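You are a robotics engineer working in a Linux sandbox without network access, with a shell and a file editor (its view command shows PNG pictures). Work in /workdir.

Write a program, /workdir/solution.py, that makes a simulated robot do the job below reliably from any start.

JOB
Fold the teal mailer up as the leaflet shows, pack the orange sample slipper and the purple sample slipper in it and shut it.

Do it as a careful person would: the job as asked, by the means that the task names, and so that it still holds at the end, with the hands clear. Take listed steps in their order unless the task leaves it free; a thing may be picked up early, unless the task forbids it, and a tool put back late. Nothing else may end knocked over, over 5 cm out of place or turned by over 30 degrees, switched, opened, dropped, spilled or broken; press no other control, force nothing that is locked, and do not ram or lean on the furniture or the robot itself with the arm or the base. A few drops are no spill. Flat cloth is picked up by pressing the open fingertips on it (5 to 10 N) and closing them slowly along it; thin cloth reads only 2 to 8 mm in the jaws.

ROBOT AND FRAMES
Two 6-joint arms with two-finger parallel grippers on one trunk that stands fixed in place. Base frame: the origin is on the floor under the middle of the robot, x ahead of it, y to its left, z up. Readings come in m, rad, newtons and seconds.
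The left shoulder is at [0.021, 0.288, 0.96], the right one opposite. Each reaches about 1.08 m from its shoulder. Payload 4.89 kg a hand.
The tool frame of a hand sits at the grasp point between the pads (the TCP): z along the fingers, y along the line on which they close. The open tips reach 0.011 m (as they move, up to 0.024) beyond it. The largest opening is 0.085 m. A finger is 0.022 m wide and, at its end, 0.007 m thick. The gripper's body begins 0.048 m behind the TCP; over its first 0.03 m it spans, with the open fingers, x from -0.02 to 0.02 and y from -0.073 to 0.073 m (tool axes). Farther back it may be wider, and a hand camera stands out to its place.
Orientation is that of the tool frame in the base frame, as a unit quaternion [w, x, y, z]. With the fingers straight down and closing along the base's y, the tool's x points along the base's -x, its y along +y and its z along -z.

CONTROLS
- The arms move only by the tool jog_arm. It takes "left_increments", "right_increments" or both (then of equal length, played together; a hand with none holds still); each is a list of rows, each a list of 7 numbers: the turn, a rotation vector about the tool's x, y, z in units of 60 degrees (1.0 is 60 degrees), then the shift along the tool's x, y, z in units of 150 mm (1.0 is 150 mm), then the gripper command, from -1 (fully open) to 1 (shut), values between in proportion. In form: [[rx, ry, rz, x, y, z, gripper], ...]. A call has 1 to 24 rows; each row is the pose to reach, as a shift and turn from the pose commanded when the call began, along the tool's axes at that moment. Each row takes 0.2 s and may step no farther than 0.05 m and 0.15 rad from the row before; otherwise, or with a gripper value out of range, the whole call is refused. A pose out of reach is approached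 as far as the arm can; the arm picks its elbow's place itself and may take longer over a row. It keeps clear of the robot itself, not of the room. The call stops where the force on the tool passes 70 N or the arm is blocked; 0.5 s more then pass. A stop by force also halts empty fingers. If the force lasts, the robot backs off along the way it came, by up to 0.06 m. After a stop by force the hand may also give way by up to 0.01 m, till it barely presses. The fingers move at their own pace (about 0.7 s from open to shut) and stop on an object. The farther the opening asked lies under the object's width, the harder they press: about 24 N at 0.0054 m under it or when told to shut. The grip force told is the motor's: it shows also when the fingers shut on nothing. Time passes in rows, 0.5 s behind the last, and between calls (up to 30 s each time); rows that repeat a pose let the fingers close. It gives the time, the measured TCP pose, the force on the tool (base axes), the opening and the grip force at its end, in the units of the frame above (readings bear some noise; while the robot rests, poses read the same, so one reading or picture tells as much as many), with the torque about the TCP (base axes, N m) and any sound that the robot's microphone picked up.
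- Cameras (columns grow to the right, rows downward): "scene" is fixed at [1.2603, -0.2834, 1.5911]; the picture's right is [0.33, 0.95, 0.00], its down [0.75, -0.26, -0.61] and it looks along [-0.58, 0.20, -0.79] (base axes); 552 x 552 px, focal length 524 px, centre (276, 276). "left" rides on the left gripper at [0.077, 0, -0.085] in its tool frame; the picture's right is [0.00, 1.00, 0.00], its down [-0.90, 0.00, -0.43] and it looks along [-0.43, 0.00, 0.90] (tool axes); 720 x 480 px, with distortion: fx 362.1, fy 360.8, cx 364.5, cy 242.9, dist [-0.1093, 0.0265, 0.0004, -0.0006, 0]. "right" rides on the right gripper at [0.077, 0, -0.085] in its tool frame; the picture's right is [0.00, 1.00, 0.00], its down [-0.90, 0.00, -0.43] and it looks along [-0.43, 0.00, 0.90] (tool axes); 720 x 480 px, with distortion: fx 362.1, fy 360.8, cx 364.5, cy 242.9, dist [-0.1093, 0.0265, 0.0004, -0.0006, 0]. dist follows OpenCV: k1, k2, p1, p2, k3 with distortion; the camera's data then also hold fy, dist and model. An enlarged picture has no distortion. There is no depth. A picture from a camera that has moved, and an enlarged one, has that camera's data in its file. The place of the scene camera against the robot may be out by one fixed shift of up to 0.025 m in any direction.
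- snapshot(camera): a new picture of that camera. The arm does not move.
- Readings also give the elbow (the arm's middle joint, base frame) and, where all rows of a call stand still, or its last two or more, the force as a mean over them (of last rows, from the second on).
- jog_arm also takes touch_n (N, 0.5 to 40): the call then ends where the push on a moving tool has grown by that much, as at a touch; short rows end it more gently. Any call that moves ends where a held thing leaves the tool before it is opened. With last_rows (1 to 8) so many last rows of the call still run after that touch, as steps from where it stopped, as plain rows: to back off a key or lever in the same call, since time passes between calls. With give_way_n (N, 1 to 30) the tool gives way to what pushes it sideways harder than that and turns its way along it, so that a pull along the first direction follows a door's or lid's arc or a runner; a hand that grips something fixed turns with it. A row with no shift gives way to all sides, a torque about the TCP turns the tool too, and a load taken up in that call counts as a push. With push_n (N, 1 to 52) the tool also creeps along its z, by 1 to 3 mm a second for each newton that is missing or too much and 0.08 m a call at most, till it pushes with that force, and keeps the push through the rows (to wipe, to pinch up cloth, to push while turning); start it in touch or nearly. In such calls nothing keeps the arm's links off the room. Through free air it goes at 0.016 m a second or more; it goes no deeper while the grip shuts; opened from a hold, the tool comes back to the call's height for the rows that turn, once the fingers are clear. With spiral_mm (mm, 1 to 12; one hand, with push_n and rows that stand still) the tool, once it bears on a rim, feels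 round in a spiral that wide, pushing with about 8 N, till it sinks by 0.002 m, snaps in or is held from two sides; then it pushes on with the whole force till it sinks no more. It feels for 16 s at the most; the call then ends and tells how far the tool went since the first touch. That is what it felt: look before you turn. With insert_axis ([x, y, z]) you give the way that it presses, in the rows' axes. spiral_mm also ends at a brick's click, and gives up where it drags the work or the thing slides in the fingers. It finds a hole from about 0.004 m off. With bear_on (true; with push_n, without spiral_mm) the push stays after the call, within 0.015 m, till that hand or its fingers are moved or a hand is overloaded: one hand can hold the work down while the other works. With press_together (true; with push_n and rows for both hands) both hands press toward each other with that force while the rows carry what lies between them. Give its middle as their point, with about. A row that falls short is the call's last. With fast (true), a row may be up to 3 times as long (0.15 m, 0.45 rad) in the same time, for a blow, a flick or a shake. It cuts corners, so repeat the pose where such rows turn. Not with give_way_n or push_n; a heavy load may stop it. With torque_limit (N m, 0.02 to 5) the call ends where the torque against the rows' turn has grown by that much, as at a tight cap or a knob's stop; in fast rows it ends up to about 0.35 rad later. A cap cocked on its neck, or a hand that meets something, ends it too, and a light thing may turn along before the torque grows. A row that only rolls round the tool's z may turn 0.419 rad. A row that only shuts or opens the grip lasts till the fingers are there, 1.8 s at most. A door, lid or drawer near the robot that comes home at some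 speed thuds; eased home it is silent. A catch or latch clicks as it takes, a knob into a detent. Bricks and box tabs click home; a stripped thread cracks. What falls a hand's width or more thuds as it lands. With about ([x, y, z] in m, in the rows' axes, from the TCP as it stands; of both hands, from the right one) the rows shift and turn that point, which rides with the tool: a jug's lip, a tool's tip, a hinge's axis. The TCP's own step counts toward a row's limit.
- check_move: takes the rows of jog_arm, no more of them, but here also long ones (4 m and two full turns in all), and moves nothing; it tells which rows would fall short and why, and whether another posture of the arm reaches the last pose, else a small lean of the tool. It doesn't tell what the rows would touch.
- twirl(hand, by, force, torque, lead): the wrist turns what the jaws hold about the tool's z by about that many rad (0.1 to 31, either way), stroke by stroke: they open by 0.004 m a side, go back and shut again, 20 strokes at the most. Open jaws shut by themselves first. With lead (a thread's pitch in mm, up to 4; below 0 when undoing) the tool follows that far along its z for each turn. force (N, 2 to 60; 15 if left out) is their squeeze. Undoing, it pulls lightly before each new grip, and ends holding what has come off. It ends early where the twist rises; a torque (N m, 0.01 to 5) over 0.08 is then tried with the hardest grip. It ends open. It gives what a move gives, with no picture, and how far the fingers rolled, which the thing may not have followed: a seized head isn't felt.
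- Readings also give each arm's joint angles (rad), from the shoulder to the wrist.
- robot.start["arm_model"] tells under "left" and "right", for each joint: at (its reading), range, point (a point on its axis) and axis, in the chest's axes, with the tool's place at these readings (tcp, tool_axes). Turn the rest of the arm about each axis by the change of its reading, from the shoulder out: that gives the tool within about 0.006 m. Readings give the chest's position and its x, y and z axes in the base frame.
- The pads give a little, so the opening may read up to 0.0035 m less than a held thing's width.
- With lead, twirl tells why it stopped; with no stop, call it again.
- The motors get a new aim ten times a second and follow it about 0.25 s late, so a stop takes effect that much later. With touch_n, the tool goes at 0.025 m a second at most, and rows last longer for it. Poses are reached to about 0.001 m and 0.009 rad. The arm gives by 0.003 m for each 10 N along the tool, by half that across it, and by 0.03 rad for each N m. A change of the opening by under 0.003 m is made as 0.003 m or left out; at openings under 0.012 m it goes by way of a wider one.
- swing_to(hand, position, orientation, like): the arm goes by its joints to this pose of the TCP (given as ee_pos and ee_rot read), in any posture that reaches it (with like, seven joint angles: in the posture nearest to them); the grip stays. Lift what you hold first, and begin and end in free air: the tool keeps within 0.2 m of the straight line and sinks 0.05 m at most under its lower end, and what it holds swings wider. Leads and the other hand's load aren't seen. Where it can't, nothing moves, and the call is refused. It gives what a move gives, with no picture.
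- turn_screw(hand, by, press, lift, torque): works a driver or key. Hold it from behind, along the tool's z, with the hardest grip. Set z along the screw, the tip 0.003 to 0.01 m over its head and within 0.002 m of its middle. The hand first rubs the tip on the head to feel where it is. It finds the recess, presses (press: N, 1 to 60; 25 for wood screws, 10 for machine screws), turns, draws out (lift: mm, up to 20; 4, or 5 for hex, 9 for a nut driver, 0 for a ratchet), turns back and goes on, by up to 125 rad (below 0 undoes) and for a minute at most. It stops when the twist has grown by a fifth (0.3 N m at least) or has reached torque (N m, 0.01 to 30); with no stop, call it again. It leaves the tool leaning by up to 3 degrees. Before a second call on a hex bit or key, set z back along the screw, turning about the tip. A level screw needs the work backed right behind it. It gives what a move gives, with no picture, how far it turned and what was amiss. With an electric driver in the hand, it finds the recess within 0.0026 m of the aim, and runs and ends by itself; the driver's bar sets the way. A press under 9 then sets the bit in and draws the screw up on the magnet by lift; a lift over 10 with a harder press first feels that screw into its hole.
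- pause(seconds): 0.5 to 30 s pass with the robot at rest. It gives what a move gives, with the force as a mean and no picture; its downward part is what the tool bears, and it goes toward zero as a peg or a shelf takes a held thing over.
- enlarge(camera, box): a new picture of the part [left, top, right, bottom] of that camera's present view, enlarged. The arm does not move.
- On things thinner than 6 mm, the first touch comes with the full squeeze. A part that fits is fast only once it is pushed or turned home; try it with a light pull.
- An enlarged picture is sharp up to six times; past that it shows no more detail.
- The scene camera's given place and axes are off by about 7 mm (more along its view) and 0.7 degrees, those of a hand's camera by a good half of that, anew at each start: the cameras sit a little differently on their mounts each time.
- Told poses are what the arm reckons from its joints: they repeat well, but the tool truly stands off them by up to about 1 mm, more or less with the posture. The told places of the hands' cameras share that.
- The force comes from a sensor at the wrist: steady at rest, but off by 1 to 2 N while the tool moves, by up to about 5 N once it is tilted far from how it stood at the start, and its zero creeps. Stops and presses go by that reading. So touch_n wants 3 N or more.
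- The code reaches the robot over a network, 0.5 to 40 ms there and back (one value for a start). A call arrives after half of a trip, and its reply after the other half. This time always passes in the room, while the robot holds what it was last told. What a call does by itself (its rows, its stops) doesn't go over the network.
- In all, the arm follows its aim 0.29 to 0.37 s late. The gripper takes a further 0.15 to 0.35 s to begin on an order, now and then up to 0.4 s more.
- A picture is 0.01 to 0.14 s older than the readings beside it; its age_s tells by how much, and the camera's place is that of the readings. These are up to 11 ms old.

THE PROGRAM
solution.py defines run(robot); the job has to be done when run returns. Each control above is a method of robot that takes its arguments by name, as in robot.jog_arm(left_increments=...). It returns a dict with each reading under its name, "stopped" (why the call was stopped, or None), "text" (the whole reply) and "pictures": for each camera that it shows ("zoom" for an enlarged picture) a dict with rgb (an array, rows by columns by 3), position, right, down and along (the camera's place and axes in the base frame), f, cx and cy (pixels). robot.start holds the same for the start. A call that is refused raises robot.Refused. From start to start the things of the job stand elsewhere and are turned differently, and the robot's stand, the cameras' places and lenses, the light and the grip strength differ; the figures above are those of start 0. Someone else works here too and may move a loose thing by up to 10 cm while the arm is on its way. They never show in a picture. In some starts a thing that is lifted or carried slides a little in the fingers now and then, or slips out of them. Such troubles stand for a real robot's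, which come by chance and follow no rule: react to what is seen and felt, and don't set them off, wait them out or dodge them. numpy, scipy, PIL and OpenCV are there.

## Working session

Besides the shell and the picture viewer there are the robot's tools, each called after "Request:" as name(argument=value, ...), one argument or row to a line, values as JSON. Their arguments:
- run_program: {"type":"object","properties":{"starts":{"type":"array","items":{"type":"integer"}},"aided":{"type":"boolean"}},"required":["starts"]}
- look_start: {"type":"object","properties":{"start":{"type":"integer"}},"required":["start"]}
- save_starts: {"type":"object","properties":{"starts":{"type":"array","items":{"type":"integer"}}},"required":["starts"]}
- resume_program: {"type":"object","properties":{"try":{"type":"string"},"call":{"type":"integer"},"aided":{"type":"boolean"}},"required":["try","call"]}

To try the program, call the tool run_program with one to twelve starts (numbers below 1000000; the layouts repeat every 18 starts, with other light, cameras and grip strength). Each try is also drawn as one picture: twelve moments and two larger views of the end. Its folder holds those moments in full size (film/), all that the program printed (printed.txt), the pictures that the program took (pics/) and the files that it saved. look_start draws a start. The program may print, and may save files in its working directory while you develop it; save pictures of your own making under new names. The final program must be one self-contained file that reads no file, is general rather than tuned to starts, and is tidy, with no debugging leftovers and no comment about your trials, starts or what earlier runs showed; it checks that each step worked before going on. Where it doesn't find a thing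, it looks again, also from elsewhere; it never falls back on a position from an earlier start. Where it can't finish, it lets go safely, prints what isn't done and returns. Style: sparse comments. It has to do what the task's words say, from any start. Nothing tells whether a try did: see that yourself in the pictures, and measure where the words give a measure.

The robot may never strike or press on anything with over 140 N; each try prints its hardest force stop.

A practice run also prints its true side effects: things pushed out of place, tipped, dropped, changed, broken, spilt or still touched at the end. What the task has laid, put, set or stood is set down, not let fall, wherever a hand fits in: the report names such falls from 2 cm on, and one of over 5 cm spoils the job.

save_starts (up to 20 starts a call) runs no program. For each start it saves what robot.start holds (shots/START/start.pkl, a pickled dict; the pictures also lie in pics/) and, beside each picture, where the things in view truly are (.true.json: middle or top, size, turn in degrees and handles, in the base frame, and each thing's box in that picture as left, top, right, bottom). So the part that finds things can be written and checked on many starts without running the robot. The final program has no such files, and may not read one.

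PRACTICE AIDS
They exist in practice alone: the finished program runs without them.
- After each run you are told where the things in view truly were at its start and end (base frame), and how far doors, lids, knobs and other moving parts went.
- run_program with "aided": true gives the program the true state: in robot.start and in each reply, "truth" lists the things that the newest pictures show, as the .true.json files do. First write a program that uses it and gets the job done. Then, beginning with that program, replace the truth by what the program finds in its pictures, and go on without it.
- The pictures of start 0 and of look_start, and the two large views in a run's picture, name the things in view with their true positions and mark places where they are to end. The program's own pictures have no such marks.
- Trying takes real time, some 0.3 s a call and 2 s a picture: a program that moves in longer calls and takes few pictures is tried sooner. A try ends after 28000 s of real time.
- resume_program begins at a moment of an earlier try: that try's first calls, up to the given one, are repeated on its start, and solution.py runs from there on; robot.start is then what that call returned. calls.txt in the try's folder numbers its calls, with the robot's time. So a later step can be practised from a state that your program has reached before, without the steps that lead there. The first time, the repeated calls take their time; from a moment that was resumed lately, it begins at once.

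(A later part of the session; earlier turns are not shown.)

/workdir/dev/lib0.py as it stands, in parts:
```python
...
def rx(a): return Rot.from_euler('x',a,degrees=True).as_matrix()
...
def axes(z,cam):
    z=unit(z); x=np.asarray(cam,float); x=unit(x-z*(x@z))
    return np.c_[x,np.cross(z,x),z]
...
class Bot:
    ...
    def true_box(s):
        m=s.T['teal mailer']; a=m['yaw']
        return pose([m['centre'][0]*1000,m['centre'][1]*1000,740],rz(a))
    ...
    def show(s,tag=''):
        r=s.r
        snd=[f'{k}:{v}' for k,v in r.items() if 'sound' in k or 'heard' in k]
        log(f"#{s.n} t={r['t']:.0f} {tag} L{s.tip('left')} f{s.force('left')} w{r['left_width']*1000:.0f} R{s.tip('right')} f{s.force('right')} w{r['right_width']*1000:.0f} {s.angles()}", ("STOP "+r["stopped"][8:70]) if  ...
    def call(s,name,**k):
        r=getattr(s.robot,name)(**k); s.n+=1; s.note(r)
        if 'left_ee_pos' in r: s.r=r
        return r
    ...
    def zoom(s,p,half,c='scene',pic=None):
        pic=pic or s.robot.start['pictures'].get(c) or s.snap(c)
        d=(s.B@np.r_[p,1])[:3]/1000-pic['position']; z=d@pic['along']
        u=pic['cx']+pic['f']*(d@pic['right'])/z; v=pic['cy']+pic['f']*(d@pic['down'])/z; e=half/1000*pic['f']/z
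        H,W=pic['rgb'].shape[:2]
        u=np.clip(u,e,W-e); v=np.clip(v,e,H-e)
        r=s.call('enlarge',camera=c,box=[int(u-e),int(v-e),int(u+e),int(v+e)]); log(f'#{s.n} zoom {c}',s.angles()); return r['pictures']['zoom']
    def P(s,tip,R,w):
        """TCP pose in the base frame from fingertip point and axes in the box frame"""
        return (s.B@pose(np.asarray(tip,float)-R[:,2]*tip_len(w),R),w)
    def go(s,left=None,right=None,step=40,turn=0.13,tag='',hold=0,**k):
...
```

Request:
run_program(
  starts=[4],
  aided=true,
)

```text
start 4: the program ran to its end; ended at 82 s after 32 calls; force stops 0; side effects: gift box is still touched; picture: runs/006_start4/film.png
truly, at the start (base frame, m): teal mailer middle [0.698, 0.018, 0.741], turned -5.0 degrees; orange sample slipper middle [0.366, -0.021, 0.761], turned -50.0 degrees; teal mailer inside top [0.698, 0.022, 0.743], turned -5.0 degrees; purple sample slipper middle [0.955, 0.184, 0.761], turned -9.0 degrees; teal mailer left lid wing middle [0.6, 0.226, 0.741], turned to 0.0 degrees (shut 90.0, open 0.0); teal mailer lid middle [0.713, 0.215, 0.741], turned to -0.0 degrees (shut 90.0, open 0.0); teal mailer left back ear middle [0.578, 0.126, 0.741], turned to 0.0 degrees (shut 90.0, open 0.0); teal mailer tuck flap middle [0.721, 0.31, 0.741], turned to -0.0 degrees (shut 90.0, open 0.0); teal mailer back wall middle [0.706, 0.117, 0.741], turned to -0.0 degrees (shut 90.0, open 0.0); mailer leaflet middle [0.656, 0.509, 0.873], turned 12.0 degrees; teal mailer left front ear middle [0.562, -0.071, 0.741], turned to -0.0 degrees (shut 90.0, open 0.0); teal mailer right lid wing middle [0.827, 0.208, 0.741], turned to 0.0 degrees (shut 90.0, open 0.0); teal mailer left outer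 wall middle [0.565, 0.028, 0.741], turned to 0.0 degrees (shut 90.0, open 0.0); teal mailer left wall top middle [0.529, 0.031, 0.741], turned to 0.0 degrees (shut 90.0, open 0.0); teal mailer front wall middle [0.69, -0.082, 0.741], turned to 0.0 degrees (shut 90.0, open 0.0); teal mailer left inner wall middle [0.494, 0.034, 0.741], turned to 0.0 degrees (shut 90.0, open 0.0)
truly, at the end (base frame, m): teal mailer middle [0.701, 0.029, 0.741], turned -7.0 degrees; orange sample slipper middle [0.366, -0.021, 0.761], turned -50.0 degrees; teal mailer inside top [0.701, 0.033, 0.743], turned -7.0 degrees; purple sample slipper middle [0.955, 0.184, 0.761], turned -9.0 degrees; teal mailer back wall middle [0.712, 0.128, 0.742], turned to 0.0 degrees (shut 90.0, open 0.0); teal mailer front wall middle [0.69, -0.07, 0.744], turned to 4.2 degrees (shut 90.0, open 0.0); teal mailer left front ear middle [0.563, -0.055, 0.744], turned to -0.1 degrees (shut 90.0, open 0.0); teal mailer left back ear middle [0.585, 0.141, 0.742], turned to 0.1 degrees (shut 90.0, open 0.0); teal mailer right back ear middle [0.839, 0.112, 0.742], turned to 0.0 degrees (shut 90.0, open 0.0); teal mailer left outer wall middle [0.568, 0.044, 0.742], turned to 0.4 degrees (shut 90.0, open 0.0); teal mailer right outer wall middle [0.834, 0.013, 0.742], turned to 0.5 degrees (shut 90.0, open 0.0); teal mailer lid middle [0.724, 0.226, 0.742], turned to -0.1 degrees (shut 90.0, open 0.0); teal mailer left wall top middle [0.533, 0.048, 0.742], turned to -0.0 degrees (shut 90.0, open 0.0); teal mailer right wall top middle [0.869, 0.009, 0.742], turned to -0.0 degrees (shut 90.0, open 0.0); teal mailer left lid wing middle [0.611, 0.24, 0.742], turned to 0.0 degrees (shut 90.0, open 0.0); teal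 mailer right lid wing middle [0.837, 0.214, 0.742], turned to 0.0 degrees (shut 90.0, open 0.0)
truly, parts that move: teal mailer left lid wing turns from 90 (shut) to 0 (open) degrees: 0 at the start, 0 to 0 on the way, 0 at the end; teal mailer lid turns from 90 (shut) to 0 (open) degrees: -0 at the start, -0.1 to -0 on the way, -0.1 at the end; teal mailer left back ear turns from 90 (shut) to 0 (open) degrees: 0 at the start, 0 to 0.1 on the way, 0.1 at the end; teal mailer tuck flap turns from 90 (shut) to 0 (open) degrees: -0 at the start, -0 to -0 on the way, -0 at the end; teal mailer back wall turns from 90 (shut) to 0 (open) degrees: -0 at the start, -0 to 6.5 on the way, 0 at the end; teal mailer left front ear turns from 90 (shut) to 0 (open) degrees: -0 at the start, -0.1 to -0 on the way, -0.1 at the end; teal mailer right lid wing turns from 90 (shut) to 0 (open) degrees: 0 at the start, 0 to 0 on the way, 0 at the end; teal mailer left outer wall turns from 90 (shut) to 0 (open) degrees: 0 at the start, 0 to 1.4 on the way, 0.4 at the end
```

```bash
cd /workdir; cat $(ls -d runs/* | tail -1)/log.txt
```

```text
#1 t=4  L[-0.4 50.1 11.7] f[ 2.   0.2 -0.9] w0 R[ -49.4 -148.6    7.7] f[-0.1  0.2  0.2] w0  | box [ 0. -0.  1.] yaw -5.0 tilt 0 
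#2 t=6  L[ 0.1 50.2  3.9] f[-1.4 -0.5  7.2] w0 R[ -49.9 -148.7   -0.4] f[-0.1 -0.4  0.5] w0  | box [ 0. -0.  1.] yaw -5.0 tilt 0 
#3 t=7 push-1 L[ 0.1 50.2  3.9] f[-1.4 -0.6  7.5] w0 R[ -49.9 -144.1   -0.4] f[-0.3 -1.6  2. ] w0  | box [ 0. -0.  1.] yaw -5.0 tilt 0 
#4 t=8 push0 L[ 0.2 50.2  3.9] f[-1.3 -0.4  7.5] w0 R[ -50.  -143.3   -0.2] f[-0.2 -2.1 -0.2] w0  | box [ 0. -0.  1.] yaw -5.0 tilt 0 
#5 t=10 push1 L[ 0.6 50.8  3.9] f[-0.3  0.8  7.3] w0 R[ -49.6 -142.8   -0.2] f[-1.  -4.8  1.9] w0  | box [ 0. -0.  1.] yaw -5.0 tilt 0 
#6 t=11 push2 L[ 0.5 51.2  3.6] f[-0.1  1.6  7.2] w0 R[ -49.9 -142.1   -0.2] f[-0.2 -5.5  1.9] w0  | box [-0.1  1.   1. ] yaw -5.0 tilt 0 
#7 t=12 lift3 L[ 0.6 51.2  3.6] f[-0.1  1.7  7.3] w0 R[ -50.2 -141.9    1.5] f[-0.5 -4.1 -1. ] w0 F=2 | box [-0.1  1.   2. ] yaw -5.0 tilt 0 
#8 t=14 lift6 L[ 0.6 51.2  3.7] f[-0.2  1.8  7.6] w0 R[ -49.6 -142.     4.7] f[-0.6 -3.7 -1.3] w0 F=2 B=1 | box [-0.1  1.   2. ] yaw -5.0 tilt 1 
#9 t=15 lift10 L[ 0.7 51.4  3.9] f[-0.   2.3  7.8] w0 R[ -49.8 -141.7    8.1] f[-0.6 -5.5 -1.1] w0 F=3 B=2 | box [-0.1  1.   3. ] yaw -5.0 tilt 2 
#10 t=16 lift15 L[ 0.7 51.6  4.1] f[-0.1  2.6  8.2] w0 R[ -50.1 -141.    12.5] f[-0.2 -5.9 -1.3] w0 F=3 B=3 | box [-0.1  1.   5. ] yaw -5.0 tilt 3 
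#11 t=18 lift20 L[ 1.  51.9  4.5] f[0.1 3.8 8.5] w0 R[ -50.4 -140.2   17.1] f[-1.5 -7.8 -0.7] w0 F=4 B=4 lO=1 | box [-0.2  2.   6. ] yaw -5.0 tilt 4 
#12 t=20 lift30 L[ 1.8 53.2  4.9] f[1.7 6.2 9.1] w0 R[ -51.3 -136.5   26.1] f[ -2.4 -10.8  -0.5] w0 F=7 B=5 lO=1 rO=1 | box [0.6 4.1 8. ] yaw -6.0 tilt 5 
#13 t=21 lift45 L[ 2.3 53.7  5.8] f[ 3.   7.5 10.6] w0 R[ -51.1 -127.4   37.1] f[ -3.4 -13.   -0.4] w0 F=13 B=6 lO=1 rO=1 | box [ 2.1 10.2  9. ] yaw -6.0 tilt 7 
#14 t=23 lift60 L[ 1.1 51.5  4. ] f[2.2 2.9 7.6] w0 R[ -49.9 -109.8   47.2] f[-0.  -0.3 -0.3] w0 F=4 | box [ 2.  11.2  1. ] yaw -7.0 tilt 0 
#15 t=25 lift75 L[ 1.1 51.4  4. ] f[2.1 2.6 7.7] w0 R[-50.3 -94.   52.7] f[ 0.2 -0.4 -0.3] w0 F=4 | box [ 2.  11.2  1. ] yaw -7.0 tilt 0 
#16 t=27 lift90 L[ 1.1 51.4  4. ] f[2.1 2.5 7.7] w0 R[-50.  -77.3  54.5] f[-0.2 -0.5 -0.2] w0 F=4 | box [ 2.  11.2  1. ] yaw -7.0 tilt 0 
#17 t=29 rel L[ 1.  51.3  3.9] f[2.1 2.2 7.9] w0 R[ -49.9 -139.6   55.3] f[-0.  -0.5 -0.2] w0 F=4 | box [ 2.  11.2  1. ] yaw -7.0 tilt 0 
#18 t=40  L[ 1.  51.2  3.9] f[1.9 2.2 8.2] w0 R[ -49.9 -139.5   55.2] f[ 0.2 -0.  -0.4] w0 F=4 | box [ 2.  11.2  1. ] yaw -7.0 tilt 0 
#19 zoom scene F=4 | box [ 2.  11.2  1. ] yaw -7.0 tilt 0
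#20 t=41  L[ 1.  51.2  3.9] f[2.  1.1 8.3] w0 R[ -50.  -144.3   42.4] f[-0.2 -0.2  0. ] w0 F=4 | box [ 2.  11.2  1. ] yaw -7.0 tilt 0 
#21 t=45 over-60 L[ 1.  51.2  3.9] f[2.1 1.1 8.3] w0 R[-49.8 -59.   42.2] f[ 0.2 -0.6 -0.4] w0 F=4 | box [ 2.  11.2  1. ] yaw -7.0 tilt 0 
#22 t=48 rel L[ 1.  51.2  3.9] f[2.  1.1 8.2] w0 R[ -50.1 -143.8   42.7] f[ 0.  -0.2 -0.3] w0 F=4 | box [ 2.  11.2  1. ] yaw -7.0 tilt 0 
#23 t=53  L[ 1.  51.2  3.9] f[2.  1.  8.2] w0 R[ -50.1 -143.8   42.6] f[ 0.1  0.1 -0.3] w0 F=4 | box [ 2.  11.2  1. ] yaw -7.0 tilt 0 
#24 t=54  L[ 1.  51.2  3.9] f[2.  1.  8.3] w0 R[ -50.1 -143.8   42.6] f[ 0.1  0.1 -0.3] w0 F=4 | box [ 2.  11.2  1. ] yaw -7.0 tilt 0 
#25 t=58 over-45 L[ 1.  51.1  3.9] f[1.9 0.9 8.2] w0 R[-49.9 -44.9  42.3] f[ 0.2 -0.3 -0.3] w0 F=4 | box [ 2.  11.2  1. ] yaw -7.0 tilt 0 
#26 t=62 rel L[ 1.  51.1  3.9] f[2.  0.9 8.2] w0 R[ -50.3 -144.    42. ] f[ 0.1 -0.2 -0.3] w0 F=4 | box [ 2.  11.2  1. ] yaw -7.0 tilt 0 
#27 t=67  L[ 1.  51.1  3.9] f[2.  0.8 8.2] w0 R[ -50.3 -144.    42.1] f[ 0.2 -0.1 -0.3] w0 F=4 | box [ 2.  11.2  1. ] yaw -7.0 tilt 0 
#28 t=68  L[ 1.  51.1  3.9] f[2.  0.7 8.2] w0 R[ -50.3 -144.    42.1] f[ 0.2 -0.1 -0.3] w0 F=4 | box [ 2.  11.2  1. ] yaw -7.0 tilt 0 
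#29 t=73 over-30 L[ 1.  51.1  3.9] f[2.  0.8 8.2] w0 R[-50.2 -29.3  42.4] f[ 0.  -0.3 -0.5] w0 F=4 | box [ 2.  11.2  1. ] yaw -7.0 tilt 0 
#30 t=77 rel L[ 1.  51.1  3.9] f[2.  1.  8.2] w0 R[ -50.1 -144.8   42.1] f[ 0.1 -0.2 -0.2] w0 F=4 | box [ 2.  11.2  1. ] yaw -7.0 tilt 0 
#31 t=82  L[ 0.9 51.   3.9] f[1.9 0.9 8.2] w0 R[ -50.1 -144.7   42. ] f[ 0.  -0.  -0.2] w0 F=4 | box [ 2.  11.2  1. ] yaw -7.0 tilt 0 
#32 zoom scene F=4 | box [ 2.  11.2  1. ] yaw -7.0 tilt 0
```

```bash
cd /workdir; cat > solution.py <<'EOF'
import sys; sys.path.insert(0,'/workdir/dev')
from lib0 import *
def run(robot):
    b=Bot(robot); b.B=b.true_box(); P=b.P
    D0=axes([0,0,-1],[-1,0,0]); D=axes([0,0,-1],[0,-1,0])
    RL=rx(-40)@D0
    b.go(left=[P([30,-40,120],RL,0),P([30,-40,12],RL,0)],right=[P([-25,-149,100],D,0),P([-25,-149,8],D,0)])
    b.go(left=P([30,-40,0],RL,0),right=P([-25,-149,-0.8],D,0),step=3,hold=2)
    p=np.array([-25,-143.3,-0.8])
    for d in (1.5,):
        b.go(right=P(p+[0,d,0],D,0),hold=2,step=3,tag=f'push{d}')
    L=64.7
    for a in (5,10,20,30,45,60,75,90):
        t=np.radians(a)
        b.go(right=P(p+[0,L*(1-np.cos(t))+1.5-1.5*np.sin(t),L*np.sin(t)*(1 if a<40 else 0.85)],D,0),step=4,hold=2,tag=f'lift{a}')
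    b.zoom([0,-60,20],150)
    b.go(right=P([-25,-140,40],D,0),hold=2,tag='rel')
    b.call('pause',seconds=10); b.show()
    b.go(left=[P([30,-40,12],RL,0),P([30,20,12],RL,0),P([30,20,0],RL,0)],step=8)
    for y,z in ((-60,40),(-45,35),(-30,20),(-30,10)):
        b.go(right=[P([-25,-145,42],D,0)],step=10)
        b.go(right=[P([-25,y-10,42],D,0),P([-25,y,z],D,0)],step=6,hold=2,tag=f'over{y}')
        b.go(right=[P([-25,y-10,42],D,0),P([-25,-145,42],D,0)],step=10,hold=2,tag='rel')
        b.call('pause',seconds=5); b.show()
    b.zoom([0,-60,20],150)
EOF
```

```text
(no output)
```

Request:
run_program(
  starts=[4],
  aided=true,
)

```text
start 4: the program ran to its end; ended at 98 s after 34 calls; force stops 0; side effects: gift box is still touched; picture: runs/007_start4/film.png
truly, at the start (base frame, m): teal mailer middle [0.698, 0.018, 0.741], turned -5.0 degrees; orange sample slipper middle [0.366, -0.021, 0.761], turned -50.0 degrees; teal mailer inside top [0.698, 0.022, 0.743], turned -5.0 degrees; purple sample slipper middle [0.955, 0.184, 0.761], turned -9.0 degrees; teal mailer left lid wing middle [0.6, 0.226, 0.741], turned to 0.0 degrees (shut 90.0, open 0.0); teal mailer lid middle [0.713, 0.215, 0.741], turned to -0.0 degrees (shut 90.0, open 0.0); teal mailer left back ear middle [0.578, 0.126, 0.741], turned to 0.0 degrees (shut 90.0, open 0.0); teal mailer tuck flap middle [0.721, 0.31, 0.741], turned to -0.0 degrees (shut 90.0, open 0.0); teal mailer back wall middle [0.706, 0.117, 0.741], turned to -0.0 degrees (shut 90.0, open 0.0); mailer leaflet middle [0.656, 0.509, 0.873], turned 12.0 degrees; teal mailer left front ear middle [0.562, -0.071, 0.741], turned to -0.0 degrees (shut 90.0, open 0.0); teal mailer right lid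 wing middle [0.827, 0.208, 0.741], turned to 0.0 degrees (shut 90.0, open 0.0); teal mailer left outer wall middle [0.565, 0.028, 0.741], turned to 0.0 degrees (shut 90.0, open 0.0); teal mailer left wall top middle [0.529, 0.031, 0.741], turned to 0.0 degrees (shut 90.0, open 0.0); teal mailer front wall middle [0.69, -0.082, 0.741], turned to 0.0 degrees (shut 90.0, open 0.0); teal mailer left inner wall middle [0.494, 0.034, 0.741], turned to 0.0 degrees (shut 90.0, open 0.0)
truly, at the end (base frame, m): teal mailer middle [0.699, 0.018, 0.741], turned -5.0 degrees; orange sample slipper middle [0.366, -0.021, 0.761], turned -50.0 degrees; teal mailer inside top [0.699, 0.022, 0.743], turned -5.0 degrees; purple sample slipper middle [0.955, 0.184, 0.761], turned -9.0 degrees; teal mailer back wall middle [0.708, 0.118, 0.741], turned to 0.0 degrees (shut 90.0, open 0.0); teal mailer front wall middle [0.691, -0.081, 0.742], turned to 0.6 degrees (shut 90.0, open 0.0); teal mailer right outer wall middle [0.832, 0.007, 0.741], turned to 0.0 degrees (shut 90.0, open 0.0); teal mailer right back ear middle [0.835, 0.106, 0.741], turned to 0.0 degrees (shut 90.0, open 0.0); teal mailer left front ear middle [0.563, -0.069, 0.742], turned to -0.0 degrees (shut 90.0, open 0.0); teal mailer right wall top middle [0.868, 0.004, 0.741], turned to -0.0 degrees (shut 90.0, open 0.0); teal mailer lid middle [0.716, 0.216, 0.741], turned to -0.0 degrees (shut 90.0, open 0.0); teal mailer right front ear middle [0.818, -0.091, 0.742], turned to -0.0 degrees (shut 90.0, open 0.0); teal mailer left outer wall middle [0.566, 0.03, 0.741], turned to 0.0 degrees (shut 90.0, open 0.0); teal mailer left back ear middle [0.58, 0.128, 0.742], turned to 0.0 degrees (shut 90.0, open 0.0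); teal mailer right inner wall middle [0.903, 0.001, 0.741], turned to 0.0 degrees (shut 90.0, open 0.0); teal mailer right lid wing middle [0.83, 0.208, 0.742], turned to 0.0 degrees (shut 90.0, open 0.0)
truly, parts that move: teal mailer left lid wing turns from 90 (shut) to 0 (open) degrees: 0 at the start, 0 to 0 on the way, 0 at the end; teal mailer lid turns from 90 (shut) to 0 (open) degrees: -0 at the start, -0 to -0 on the way, -0 at the end; teal mailer left back ear turns from 90 (shut) to 0 (open) degrees: 0 at the start, 0 to 0 on the way, 0 at the end; teal mailer tuck flap turns from 90 (shut) to 0 (open) degrees: -0 at the start, -0 to -0 on the way, -0 at the end; teal mailer back wall turns from 90 (shut) to 0 (open) degrees: -0 at the start, -0 to -0 on the way, 0 at the end; teal mailer left front ear turns from 90 (shut) to 0 (open) degrees: -0 at the start, -0 to -0 on the way, -0 at the end; teal mailer right lid wing turns from 90 (shut) to 0 (open) degrees: 0 at the start, 0 to 0 on the way, 0 at the end; teal mailer left outer wall turns from 90 (shut) to 0 (open) degrees: 0 at the start, 0 to 0 on the way, 0 at the end
```

```bash
cd /workdir; cat $(ls -d runs/* | tail -1)/log.txt
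```

```text
#1 t=4  L[ 29.7 -40.1  12.2] f[ 2.5  0.  -1.1] w0 R[ -25.  -148.6    7.6] f[-0.5 -0.   0.4] w0  | box [ 0. -0.  1.] yaw -5.0 tilt 0 
#2 t=6  L[ 29.7 -40.2   4.9] f[-0.8 -0.7  8.5] w0 R[ -25.4 -148.8   -0.4] f[ 0.2 -0.6  0.7] w0  | box [ 0. -0.  1.] yaw -5.0 tilt 0 
#3 t=7 push1.5 L[ 29.9 -39.9   4.9] f[-0.5 -0.4  9. ] w0 R[ -24.6 -143.    -0.3] f[-1.2 -4.8  2.7] w0  | box [ 0. -0.  1.] yaw -5.0 tilt 0 
#4 t=9 lift5 L[ 30.1 -39.2   4.8] f[-0.6  0.4 10. ] w0 R[ -24.8 -142.1    4.3] f[ 0.1 -2.7 -1.6] w0 F=4 | box [ 0. -0.  1.] yaw -5.0 tilt 0 
#5 t=10 lift10 L[ 30.2 -39.2   4.8] f[-0.5  0.2  9.9] w0 R[ -25.1 -140.8   10.7] f[ 0.1 -0.4 -0.4] w0 F=1 | box [ 0. -0.  1.] yaw -5.0 tilt 0 
#6 t=12 lift20 L[ 30.2 -39.2   4.8] f[-0.5  0.3  9.9] w0 R[ -25.1 -138.    21. ] f[ 0.1 -0.3 -0.4] w0 F=1 | box [ 0. -0.  1.] yaw -5.0 tilt 0 
#7 t=14 lift30 L[ 30.2 -39.3   4.8] f[-0.4  0.3  9.8] w0 R[ -24.9 -133.3   31.7] f[ 0.3 -0.2 -0.6] w0 F=1 | box [ 0. -0.  1.] yaw -5.0 tilt 0 
#8 t=15 lift45 L[ 30.2 -39.3   4.8] f[-0.3  0.1  9.8] w0 R[ -25.3 -123.5   38.2] f[ 0.  -0.2 -0.1] w0 F=1 | box [ 0. -0.  1.] yaw -5.0 tilt 0 
#9 t=17 lift60 L[ 30.2 -39.3   4.8] f[-0.3  0.2  9.8] w0 R[ -25.2 -110.5   47. ] f[-0.  -0.3 -0.4] w0 F=1 | box [ 0. -0.  1.] yaw -5.0 tilt 0 
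#10 t=19 lift75 L[ 30.2 -39.3   4.8] f[-0.3  0.1  9.8] w0 R[-25.1 -94.3  52.6] f[ 0.1 -0.3 -0.6] w0 F=1 | box [ 0. -0.  1.] yaw -5.0 tilt 0 
#11 t=21 lift90 L[ 30.2 -39.3   4.8] f[-0.3  0.2  9.8] w0 R[-24.9 -78.3  54.3] f[ 0.2 -0.2 -0.4] w0 F=1 | box [1.  0.1 1. ] yaw -5.0 tilt 0 
#12 zoom scene F=1 | box [1.  0.1 1. ] yaw -5.0 tilt 0
#13 t=23 rel L[ 30.2 -39.3   4.8] f[-0.7 -0.2  9.9] w0 R[ -25.2 -139.8   40.3] f[ 0.  -0.5 -0.2] w0 F=1 | box [1.  0.1 1. ] yaw -5.0 tilt 0 
#14 t=34  L[ 30.3 -39.3   4.8] f[-1.1 -0.3 10. ] w0 R[ -25.2 -139.8   40.3] f[ 0.1 -0.  -0. ] w0 F=1 | box [1.  0.1 1. ] yaw -5.0 tilt 0 
#15 t=36  L[30.4 20.3  4.8] f[-1.1 -1.1  9.8] w0 R[ -25.2 -139.5   40.3] f[ 0.4  0.1 -0.1] w0 F=1 | box [1.  0.1 1. ] yaw -5.0 tilt 0 
#16 t=37  L[30.4 20.3  4.8] f[-0.6 -1.5  9.3] w0 R[ -25.1 -144.3   42.6] f[ 0.3 -0.1 -0.4] w0 F=1 | box [1.  0.1 1. ] yaw -5.0 tilt 0 
#17 t=42 over-60 L[30.5 20.3  4.8] f[-0.8 -1.3  9.8] w0 R[-25.5 -59.   40.4] f[ 0.2 -0.3  0.1] w0 F=1 | box [1.  0.1 1. ] yaw -5.0 tilt 0 
#18 t=45 rel L[30.5 20.3  4.8] f[-0.6 -1.2  9.8] w0 R[ -25.3 -143.9   42.1] f[ 0.3 -0.3 -0.1] w0 F=1 | box [1.  0.1 1. ] yaw -5.0 tilt 0 
#19 t=50  L[30.5 20.3  4.8] f[-0.6 -1.3  9.8] w0 R[ -25.3 -143.9   42.1] f[ 0.3 -0.2 -0.1] w0 F=1 | box [1.  0.1 1. ] yaw -5.0 tilt 0 
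#20 t=51  L[30.5 20.3  4.8] f[-0.5 -1.3  9.8] w0 R[ -25.3 -143.9   42.1] f[ 0.3 -0.2 -0.1] w0 F=1 | box [1.  0.1 1. ] yaw -5.0 tilt 0 
#21 t=56 over-45 L[30.6 20.3  4.8] f[-0.5 -1.2  9.8] w0 R[-25.2 -44.6  35.1] f[ 0.3 -0.3 -0.2] w0 F=1 | box [1.  0.1 1. ] yaw -5.0 tilt 0 
#22 t=59 rel L[30.6 20.3  4.8] f[-0.5 -1.2  9.6] w0 R[ -24.9 -144.7   41.9] f[ 0.  -0.  -0.3] w0 F=1 | box [1.  0.1 1. ] yaw -5.0 tilt 0 
#23 t=64  L[30.6 20.3  4.8] f[-0.4 -1.2  9.7] w0 R[ -25.1 -144.6   42.1] f[ 0.1  0.1 -0.3] w0 F=1 | box [1.  0.1 1. ] yaw -5.0 tilt 0 
#24 t=65  L[30.6 20.4  4.8] f[-0.3 -1.3  9.7] w0 R[ -25.1 -144.6   42.1] f[ 0.1  0.1 -0.3] w0 F=1 | box [1.  0.1 1. ] yaw -5.0 tilt 0 
#25 t=71 over-30 L[30.6 20.4  4.8] f[-0.1 -1.   9.7] w0 R[-24.8 -29.7  20.5] f[ 0.1 -0.7 -0.4] w0 F=1 | box [1.  0.1 1. ] yaw -5.0 tilt 0 
#26 t=72 over-30 L[30.6 20.4  4.8] f[-0.2 -1.2  9.7] w0 R[-24.8 -29.7  20.6] f[-0.2 -0.6 -0.2] w0 F=1 | box [1.  0.1 1. ] yaw -5.0 tilt 0 
#27 t=76 rel L[30.7 20.4  4.8] f[-0.1 -1.2  9.6] w0 R[ -25.3 -144.1   41.9] f[ 0.3 -0.2 -0.3] w0 F=1 | box [1.  0.1 1. ] yaw -5.0 tilt 0 
#28 t=81  L[30.7 20.4  4.8] f[-0.1 -1.2  9.6] w0 R[ -25.3 -144.    41.9] f[ 0.4 -0.  -0.4] w0 F=1 | box [1.  0.1 1. ] yaw -5.0 tilt 0 
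#29 t=82  L[30.7 20.4  4.8] f[-0.  -1.2  9.6] w0 R[ -25.3 -144.    41.9] f[ 0.5  0.  -0.4] w0 F=1 | box [1.  0.1 1. ] yaw -5.0 tilt 0 
#30 t=88 over-30 L[30.7 20.4  4.8] f[ 0.  -1.3  9.6] w0 R[-25.6 -28.7  10.2] f[-0.  -0.7  0.1] w0 F=1 | box [1.  0.1 1. ] yaw -5.0 tilt 0 
#31 t=89 over-30 L[30.7 20.4  4.8] f[ 0.1 -1.3  9.6] w0 R[-25.5 -28.9  10.4] f[-0.1 -0.7  0.1] w0 F=1 | box [1.  0.1 1. ] yaw -5.0 tilt 0 
#32 t=93 rel L[30.7 20.4  4.8] f[ 0.1 -1.2  9.5] w0 R[ -25.4 -144.5   42.4] f[ 0.1  0.2 -0.3] w0 F=1 | box [1.  0.1 1. ] yaw -5.0 tilt 0 
#33 t=98  L[30.8 20.4  4.8] f[ 0.1 -1.3  9.5] w0 R[ -25.4 -144.5   42.3] f[ 0.1  0.3 -0.4] w0 F=1 | box [1.  0.1 1. ] yaw -5.0 tilt 0 
#34 zoom scene F=1 | box [1.  0.1 1. ] yaw -5.0 tilt 0
```

```bash
cd /workdir; cat > solution.py <<'EOF'
import sys; sys.path.insert(0,'/workdir/dev')
from lib0 import *
def run(robot):
    b=Bot(robot); b.B=b.true_box(); P=b.P
    D0=axes([0,0,-1],[-1,0,0]); D=axes([0,0,-1],[0,-1,0])
    RL=rx(-40)@D0
    b.go(left=[P([10,-40,120],RL,0),P([10,-40,12],RL,0)],right=[P([-25,-149,100],D,0),P([-25,-149,8],D,0)])
    b.go(left=P([10,-40,-6],RL,0),right=P([-25,-149,-0.8],D,0),step=3,hold=2)
    p=np.array([-25,-143.3,-0.8])
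    for d in (3.5,):
        b.go(right=P(p+[0,d,0],D,0),hold=2,step=3,tag=f'push{d}')
    L=64.7
    for a in (5,10,20,30,45,60,75,90):
        t=np.radians(a)
        b.go(right=P(p+[0,L*(1-np.cos(t))+3.5-3*np.sin(t),L*np.sin(t)*(1 if a<40 else 0.9)],D,0),step=4,hold=2,tag=f'lift{a}')
    b.zoom([0,-60,20],150)
    b.go(right=P([-25,-140,40],D,0),hold=2,tag='rel')
    b.call('pause',seconds=10); b.show()
    if b.T['teal mailer front wall']['now']<20: return
    b.go(left=[P([10,-40,12],RL,0),P([10,20,12],RL,0),P([10,20,-3],RL,0)],step=8)
    for y,z in ((-60,40),(-45,35),(-30,20),(-30,10)):
        b.go(right=[P([-25,y-10,42],D,0),P([-25,y,z],D,0)],step=6,hold=2,tag=f'over{y}')
        b.go(right=[P([-25,y-10,42],D,0),P([-25,-125,42],D,0)],step=10,hold=2,tag='rel')
        b.call('pause',seconds=5); b.show()
    b.zoom([0,-60,20],150)
EOF
```

```text
(no output)
```

Request:
run_program(
  starts=[4],
  aided=true,
)

```text
start 4: the program ran to its end; ended at 35 s after 14 calls; force stops 0; side effects: gift box is still touched; picture: runs/008_start4/film.png
truly, at the start (base frame, m): teal mailer middle [0.698, 0.018, 0.741], turned -5.0 degrees; orange sample slipper middle [0.366, -0.021, 0.761], turned -50.0 degrees; teal mailer inside top [0.698, 0.022, 0.743], turned -5.0 degrees; purple sample slipper middle [0.955, 0.184, 0.761], turned -9.0 degrees; teal mailer left lid wing middle [0.6, 0.226, 0.741], turned to 0.0 degrees (shut 90.0, open 0.0); teal mailer lid middle [0.713, 0.215, 0.741], turned to -0.0 degrees (shut 90.0, open 0.0); teal mailer left back ear middle [0.578, 0.126, 0.741], turned to 0.0 degrees (shut 90.0, open 0.0); teal mailer tuck flap middle [0.721, 0.31, 0.741], turned to -0.0 degrees (shut 90.0, open 0.0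); teal mailer back wall middle [0.706, 0.117, 0.741], turned to -0.0 degrees (shut 90.0, open 0.0); mailer leaflet middle [0.656, 0.509, 0.873], turned 12.0 degrees; teal mailer left front ear middle [0.562, -0.071, 0.741], turned to -0.0 degrees (shut 90.0, open 0.0); teal mailer right lid wing middle [0.827, 0.208, 0.741], turned to 0.0 degrees (shut 90.0, open 0.0); teal mailer left outer wall middle [0.565, 0.028, 0.741], turned to 0.0 degrees (shut 90.0, open 0.0); teal mailer left wall top middle [0.529, 0.031, 0.741], turned to 0.0 degrees (shut 90.0, open 0.0); teal mailer front wall middle [0.69, -0.082, 0.741], turned to 0.0 degrees (shut 90.0, open 0.0); teal mailer left inner wall middle [0.494, 0.034, 0.741], turned to 0.0 degrees (shut 90.0, open 0.0)
truly, at the end (base frame, m): teal mailer middle [0.698, 0.018, 0.741], turned -5.0 degrees; orange sample slipper middle [0.366, -0.021, 0.761], turned -50.0 degrees; teal mailer inside top [0.699, 0.022, 0.743], turned -5.0 degrees; purple sample slipper middle [0.955, 0.184, 0.761], turned -9.0 degrees; teal mailer front wall middle [0.69, -0.081, 0.742], turned to 0.1 degrees (shut 90.0, open 0.0); teal mailer back wall middle [0.707, 0.118, 0.742], turned to 0.0 degrees (shut 90.0, open 0.0); teal mailer left front ear middle [0.563, -0.07, 0.742], turned to 0.0 degrees (shut 90.0, open 0.0); teal mailer right outer wall middle [0.831, 0.007, 0.742], turned to 0.0 degrees (shut 90.0, open 0.0); teal mailer right front ear middle [0.818, -0.091, 0.742], turned to 0.0 degrees (shut 90.0, open 0.0); teal mailer left outer wall middle [0.565, 0.029, 0.742], turned to 0.0 degrees (shut 90.0, open 0.0); teal mailer right wall top middle [0.867, 0.004, 0.742], turned to -0.0 degrees (shut 90.0, open 0.0);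 teal mailer right back ear middle [0.834, 0.106, 0.742], turned to 0.0 degrees (shut 90.0, open 0.0); teal mailer left wall top middle [0.53, 0.032, 0.742], turned to -0.0 degrees (shut 90.0, open 0.0); teal mailer left back ear middle [0.579, 0.127, 0.742], turned to 0.0 degrees (shut 90.0, open 0.0); teal mailer right inner wall middle [0.902, 0.001, 0.742], turned to -0.0 degrees (shut 90.0, open 0.0); teal mailer left inner wall middle [0.494, 0.035, 0.742], turned to -0.0 degrees (shut 90.0, open 0.0)
truly, parts that move: teal mailer left lid wing turns from 90 (shut) to 0 (open) degrees: 0 at the start, 0 to 0 on the way, 0 at the end; teal mailer lid turns from 90 (shut) to 0 (open) degrees: -0 at the start, -0 to -0 on the way, -0 at the end; teal mailer left back ear turns from 90 (shut) to 0 (open) degrees: 0 at the start, 0 to 0 on the way, 0 at the end; teal mailer tuck flap turns from 90 (shut) to 0 (open) degrees: -0 at the start, -0 to -0 on the way, -0 at the end; teal mailer back wall turns from 90 (shut) to 0 (open) degrees: -0 at the start, -0 to -0 on the way, 0 at the end; teal mailer left front ear turns from 90 (shut) to 0 (open) degrees: -0 at the start, -0 to -0 on the way, 0 at the end; teal mailer right lid wing turns from 90 (shut) to 0 (open) degrees: 0 at the start, 0 to 0 on the way, 0 at the end; teal mailer left outer wall turns from 90 (shut) to 0 (open) degrees: 0 at the start, 0 to 0 on the way, 0 at the end
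```

```bash
cd /workdir; cat $(ls -d runs/* | tail -1)/log.txt
```

```text
#1 t=4  L[  9.3 -40.1  12. ] f[ 2.5 -0.1 -1. ] w0 R[ -25.1 -148.4    7.6] f[-0.6 -0.2  0.5] w0  | box [ 0. -0.  1.] yaw -5.0 tilt 0 
#2 t=7  L[ 10.  -40.1   5. ] f[-4.4 -0.6 23.3] w0 R[ -24.8 -148.7   -0.4] f[-0.2  0.2  0.6] w0  | box [ 0. -0.  1.] yaw -5.0 tilt 0 
#3 t=9 push3.5 L[ 10.2 -39.5   5. ] f[-3.9  0.8 23.1] w0 R[ -24.5 -142.6   -0.2] f[ 0.5 -9.4  2.6] w0  | box [ 0. -0.  1.] yaw -5.0 tilt 0 
#4 t=10 lift5 L[ 10.2 -39.5   5. ] f[-4.   1.1 23.1] w0 R[ -24.4 -142.4    3.3] f[-0.3 -7.9 -1.2] w0 F=3 | box [ 0. -0.  1.] yaw -5.0 tilt 0 
#5 t=12 lift10 L[ 10.2 -39.5   5. ] f[-4.   1.1 23.2] w0 R[ -24.5 -141.9    8.4] f[ 0.1 -6.8 -2.2] w0 F=8 | box [ 0. -0.  1.] yaw -5.0 tilt 0 
#6 t=14 lift20 L[ 10.2 -39.2   5. ] f[-3.6  0.8 23.1] w0 R[ -24.  -136.    21.1] f[-0.  -0.2 -0.5] w0  | box [ 0. -0.  1.] yaw -5.0 tilt 0 
#7 t=15 lift30 L[ 10.2 -39.2   5. ] f[-3.6  0.8 23. ] w0 R[ -24.5 -132.4   30.8] f[ 0.  -0.2 -0.1] w0  | box [ 0. -0.  1.] yaw -5.0 tilt 0 
#8 t=17 lift45 L[ 10.3 -39.2   5. ] f[-3.5  0.8 23. ] w0 R[ -24.5 -122.8   39.7] f[ 0.1 -0.4 -0.5] w0  | box [ 0. -0.  1.] yaw -5.0 tilt 0 
#9 t=19 lift60 L[ 10.3 -39.3   5. ] f[-3.4  0.8 23. ] w0 R[ -24.8 -109.4   48.9] f[ 0.  -0.1 -0.5] w0  | box [ 0. -0.  1.] yaw -5.0 tilt 0 
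#10 t=21 lift75 L[ 10.4 -39.3   5. ] f[-3.3  0.7 23. ] w0 R[-24.8 -93.8  54.8] f[-0.1 -0.3 -0.3] w0  | box [ 0. -0.  1.] yaw -5.0 tilt 0 
#11 t=23 lift90 L[ 10.4 -39.3   5. ] f[-3.2  0.7 22.9] w0 R[-24.6 -77.5  56.7] f[-0.  -0.7 -0.3] w0  | box [ 0. -0.  1.] yaw -5.0 tilt 0 
#12 zoom scene  | box [ 0. -0.  1.] yaw -5.0 tilt 0
#13 t=25 rel L[ 10.4 -39.3   5. ] f[-2.3 -0.2 22.8] w0 R[ -24.5 -140.1   40.1] f[ 0.1 -0.2 -0.2] w0  | box [ 0. -0.  1.] yaw -5.0 tilt 0 
#14 t=35  L[ 10.4 -39.3   5. ] f[-1.4 -0.9 22.7] w0 R[ -24.7 -140.    40.1] f[ 0.2  0.5 -0.3] w0  | box [ 0. -0.  1.] yaw -5.0 tilt 0 
```

```bash
cd /workdir; sed -i 's/\[10,-40,-6\]/[10,-40,-9]/; s/for d in (3.5,)/for d in (6,)/; s/+3.5-3\*np.sin(t)/+6-5*np.sin(t)/; s/(5,10,20,30,45,60,75,90)/(8,14,20,26,35,45,60,75,90)/' solution.py
```

```text
(no output)
```

Request:
run_program(
  starts=[4],
  aided=true,
)

```text
start 4: the program ran to its end; ended at 93 s after 29 calls; force stops 0; side effects: gift box is still touched; picture: runs/009_start4/film.png
truly, at the start (base frame, m): teal mailer middle [0.698, 0.018, 0.741], turned -5.0 degrees; orange sample slipper middle [0.366, -0.021, 0.761], turned -50.0 degrees; teal mailer inside top [0.698, 0.022, 0.743], turned -5.0 degrees; purple sample slipper middle [0.955, 0.184, 0.761], turned -9.0 degrees; teal mailer left lid wing middle [0.6, 0.226, 0.741], turned to 0.0 degrees (shut 90.0, open 0.0); teal mailer lid middle [0.713, 0.215, 0.741], turned to -0.0 degrees (shut 90.0, open 0.0); teal mailer left back ear middle [0.578, 0.126, 0.741], turned to 0.0 degrees (shut 90.0, open 0.0); teal mailer tuck flap middle [0.721, 0.31, 0.741], turned to -0.0 degrees (shut 90.0, open 0.0); teal mailer back wall middle [0.706, 0.117,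 0.741], turned to -0.0 degrees (shut 90.0, open 0.0); mailer leaflet middle [0.656, 0.509, 0.873], turned 12.0 degrees; teal mailer left front ear middle [0.562, -0.071, 0.741], turned to -0.0 degrees (shut 90.0, open 0.0); teal mailer right lid wing middle [0.827, 0.208, 0.741], turned to 0.0 degrees (shut 90.0, open 0.0); teal mailer left outer wall middle [0.565, 0.028, 0.741], turned to 0.0 degrees (shut 90.0, open 0.0); teal mailer left wall top middle [0.529, 0.031, 0.741], turned to 0.0 degrees (shut 90.0, open 0.0); teal mailer front wall middle [0.69, -0.082, 0.741], turned to 0.0 degrees (shut 90.0, open 0.0); teal mailer left inner wall middle [0.494, 0.034, 0.741], turned to 0.0 degrees (shut 90.0, open 0.0)
truly, at the end (base frame, m): teal mailer middle [0.7, 0.02, 0.741], turned -5.0 degrees; orange sample slipper middle [0.366, -0.021, 0.761], turned -50.0 degrees; teal mailer inside top [0.7, 0.024, 0.743], turned -5.0 degrees; purple sample slipper middle [0.955, 0.184, 0.761], turned -9.0 degrees; teal mailer back wall middle [0.709, 0.12, 0.741], turned to 0.0 degrees (shut 90.0, open 0.0); teal mailer front wall middle [0.693, -0.049, 0.774], turned to 87.0 degrees (shut 90.0, open 0.0); teal mailer left front ear middle [0.57, -0.056, 0.772], turned to -36.5 degrees (shut 90.0, open 0.0); teal mailer right outer wall middle [0.833, 0.008, 0.742], turned to 0.0 degrees (shut 90.0, open 0.0); teal mailer right back ear middle [0.836, 0.107, 0.742], turned to 0.0 degrees (shut 90.0, open 0.0); teal mailer left outer wall middle [0.567, 0.032, 0.742], turned to 0.0 degrees (shut 90.0, open 0.0); teal mailer left back ear middle [0.581, 0.13, 0.742], turned to 0.0 degrees (shut 90.0, open 0.0); teal mailer right front ear middle [0.813, -0.078, 0.772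], turned to -36.5 degrees (shut 90.0, open 0.0); teal mailer right wall top middle [0.868, 0.005, 0.742], turned to -0.0 degrees (shut 90.0, open 0.0); teal mailer lid middle [0.718, 0.218, 0.741], turned to -0.0 degrees (shut 90.0, open 0.0); teal mailer left wall top middle [0.531, 0.035, 0.742], turned to -0.0 degrees (shut 90.0, open 0.0); teal mailer right lid wing middle [0.831, 0.209, 0.742], turned to 0.0 degrees (shut 90.0, open 0.0)
truly, parts that move: teal mailer left lid wing turns from 90 (shut) to 0 (open) degrees: 0 at the start, 0 to 0 on the way, 0 at the end; teal mailer lid turns from 90 (shut) to 0 (open) degrees: -0 at the start, -0 to -0 on the way, -0 at the end; teal mailer left back ear turns from 90 (shut) to 0 (open) degrees: 0 at the start, 0 to 0 on the way, 0 at the end; teal mailer tuck flap turns from 90 (shut) to 0 (open) degrees: -0 at the start, -0 to -0 on the way, -0 at the end; teal mailer back wall turns from 90 (shut) to 0 (open) degrees: -0 at the start, -0 to -0 on the way, 0 at the end; teal mailer left front ear turns from 90 (shut) to 0 (open) degrees: -0 at the start, -76.5 to -0 on the way, -36.5 at the end; teal mailer right lid wing turns from 90 (shut) to 0 (open) degrees: 0 at the start, 0 to 0 on the way, 0 at the end; teal mailer left outer wall turns from 90 (shut) to 0 (open) degrees: 0 at the start, 0 to 0 on the way, 0 at the end
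```

```bash
cd /workdir; cat $(ls -d runs/* | tail -1)/log.txt
```

```text
#1 t=4  L[  9.3 -40.1  12. ] f[ 2.5 -0.1 -1. ] w0 R[ -25.1 -148.4    7.6] f[-0.6 -0.2  0.5] w0  | box [ 0. -0.  1.] yaw -5.0 tilt 0 
#2 t=7  L[ 10.  -40.1   4.9] f[-6.3 -0.6 29.8] w0 R[ -25.4 -148.8   -0.4] f[-0.1 -0.1  0.8] w0  | box [ 0. -0.  1.] yaw -5.0 tilt 0 
#3 t=9 push6 L[ 10.7 -38.9   4.7] f[-5.   2.2 29.2] w0 R[ -24.3 -142.2   -0. ] f[ -0.2 -13.4   3. ] w0  | box [0.9 1.1 1. ] yaw -5.0 tilt 0 
#4 t=11 lift8 L[ 10.8 -38.7   4.7] f[-5.1  3.  29.4] w0 R[ -24.2 -141.3    6.4] f[  1.6 -12.1  -1.5] w0 F=6 | box [0.9 1.1 1. ] yaw -5.0 tilt 0 
#5 t=12 lift14 L[ 10.9 -38.6   4.7] f[-5.1  3.1 29.4] w0 R[ -24.3 -140.6   12.4] f[  1.9 -11.2  -1.7] w0 F=11 | box [0.9 1.1 1. ] yaw -5.0 tilt 0 
#6 t=14 lift20 L[ 10.9 -38.6   4.7] f[-5.   3.1 29.4] w0 R[ -24.4 -139.    18.8] f[  1.4 -10.4  -2.4] w0 F=17 | box [0.9 1.1 1. ] yaw -5.0 tilt 0 
#7 t=15 lift26 L[ 10.9 -38.6   4.7] f[-4.8  3.  29.2] w0 R[ -24.4 -136.4   25.9] f[  0.  -10.5  -0.7] w0 F=24 | box [0.9 1.1 1. ] yaw -5.0 tilt 0 
#8 t=17 lift35 L[ 10.9 -38.6   4.7] f[-4.6  3.  29.2] w0 R[ -24.4 -131.6   35.6] f[-0.1 -9.2  0.5] w0 F=32 | box [0.9 1.1 1. ] yaw -5.0 tilt 0 
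#9 t=18 lift45 L[ 11.  -38.6   4.8] f[-4.   3.2 28.8] w0 R[ -24.4 -126.6   42. ] f[ -2.9 -15.6   6.5] w0 F=40 | box [0.9 1.1 1. ] yaw -5.0 tilt 0 
#10 t=20 lift60 L[ 11.  -38.5   4.8] f[-3.3  3.3 28.4] w0 R[ -24.3 -113.1   54.1] f[ -4.8 -13.8  12.9] w0 F=56 | box [0.9 1.1 1. ] yaw -5.0 tilt 0 
#11 t=22 lift75 L[ 11.1 -38.5   4.8] f[-3.   3.1 28.3] w0 R[-24.4 -96.2  62.4] f[-4.5 -9.3 16.3] w0 F=72 | box [0.9 1.1 1. ] yaw -5.0 tilt 0 
#12 t=24 lift90 L[ 11.1 -38.5   4.8] f[-2.8  2.9 28.2] w0 R[-24.2 -76.7  65.7] f[-3.7 -3.6 18.2] w0 F=90 | box [0.9 1.1 1. ] yaw -5.0 tilt 0 
#13 zoom scene F=90 | box [0.9 1.1 1. ] yaw -5.0 tilt 0
#14 t=26 rel L[ 11.2 -38.3   4.8] f[-3.6  2.  29.2] w0 R[ -24.9 -139.4   39.9] f[ 0.1 -0.6 -0.4] w0 F=43 | box [0.9 1.1 1. ] yaw -5.0 tilt 0 
#15 t=36  L[ 11.1 -38.4   4.9] f[-3.2  1.8 29. ] w0 R[ -25.  -139.3   39.9] f[ 0.1 -0.1 -0.3] w0 F=43 | box [0.9 1.1 1. ] yaw -5.0 tilt 0 
#16 t=40  L[10.2 20.5  4.9] f[-2.2 -2.  16.8] w0 R[ -24.8 -138.9   39.7] f[ 0.2  0.1 -0.6] w0 F=43 | box [0.9 1.1 1. ] yaw -5.0 tilt 0 
#17 t=44 over-60 L[10.5 21.3  4.7] f[-2.   0.6 16.7] w0 R[-24.3 -61.1  39.2] f[ 0.4 -5.6 -0.1] w0 F=113 | box [0.8 2.1 1. ] yaw -5.0 tilt 0 
#18 t=46 rel L[10.5 21.3  4.7] f[-1.8  0.5 16.7] w0 R[ -24.5 -124.5   42.1] f[ 0.1 -0.  -0.5] w0 F=57 | box [0.8 2.1 1. ] yaw -5.0 tilt 0 
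#19 t=52  L[10.5 21.3  4.7] f[-1.8  0.4 16.6] w0 R[ -24.5 -124.4   42. ] f[ 0.1  0.3 -0.6] w0 F=57 | box [0.8 2.1 1. ] yaw -5.0 tilt 0 
#20 t=56 over-45 L[10.6 21.3  4.7] f[-1.7  0.6 16.5] w0 R[-24.1 -45.7  35.5] f[ 0.3 -4.7  0.6] w0 F=133 | box [0.8 2.1 1. ] yaw -5.0 tilt 0 
#21 t=59 rel L[10.6 21.3  4.7] f[-1.7  0.4 16.5] w0 R[ -24.5 -124.5   40.9] f[ 0.2 -0.  -0.3] w0 F=68 | box [1.8 2.2 1. ] yaw -5.0 tilt 0 
#22 t=65  L[10.6 21.3  4.7] f[-1.6  0.3 16.6] w0 R[ -24.6 -124.4   40.9] f[ 0.3  0.  -0.3] w0 F=68 | box [1.8 2.2 1. ] yaw -5.0 tilt 0 
#23 t=70 over-30 L[10.7 21.3  4.7] f[-0.3  0.5 15.4] w0 R[-23.9 -29.6  27.3] f[-4.4 -9.3 19.2] w0 F=152 lfe=-43 rfe=-43 | box [1.8 2.2 1. ] yaw -5.0 tilt 0 
#24 t=73 rel L[10.7 21.3  4.7] f[-1.2  0.3 16.4] w0 R[ -25.  -124.5   42. ] f[ 0.3 -0.1 -0.4] w0 F=80 lfe=-21 rfe=-21 | box [1.8 2.2 1. ] yaw -5.0 tilt 0 
#25 t=79  L[10.7 21.3  4.7] f[-1.2  0.3 16.4] w0 R[ -25.  -124.4   41.9] f[ 0.5  0.  -0.5] w0 F=80 lfe=-21 rfe=-21 | box [1.8 2.2 1. ] yaw -5.0 tilt 0 
#26 t=84 over-30 L[10.7 21.3  4.7] f[-0.1  0.2 15.3] w0 R[-24.1 -27.8  18.9] f[-2.8 -3.1 19.3] w0 F=161 lfe=-76 rfe=-76 | box [1.8 2.2 1. ] yaw -5.0 tilt 0 
#27 t=88 rel L[10.8 21.3  4.7] f[-1.   0.2 16.3] w0 R[ -24.7 -124.3   41.6] f[ 0.3  0.  -0.3] w0 F=87 lfe=-36 rfe=-36 | box [1.8 2.2 1. ] yaw -5.0 tilt 0 
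#28 t=93  L[10.8 21.3  4.7] f[-1.   0.2 16.3] w0 R[ -24.7 -124.2   41.5] f[ 0.3  0.3 -0.4] w0 F=87 lfe=-36 rfe=-36 | box [1.8 2.2 1. ] yaw -5.0 tilt 0 
#29 zoom scene F=87 lfe=-36 rfe=-36 | box [1.8 2.2 1. ] yaw -5.0 tilt 0
```

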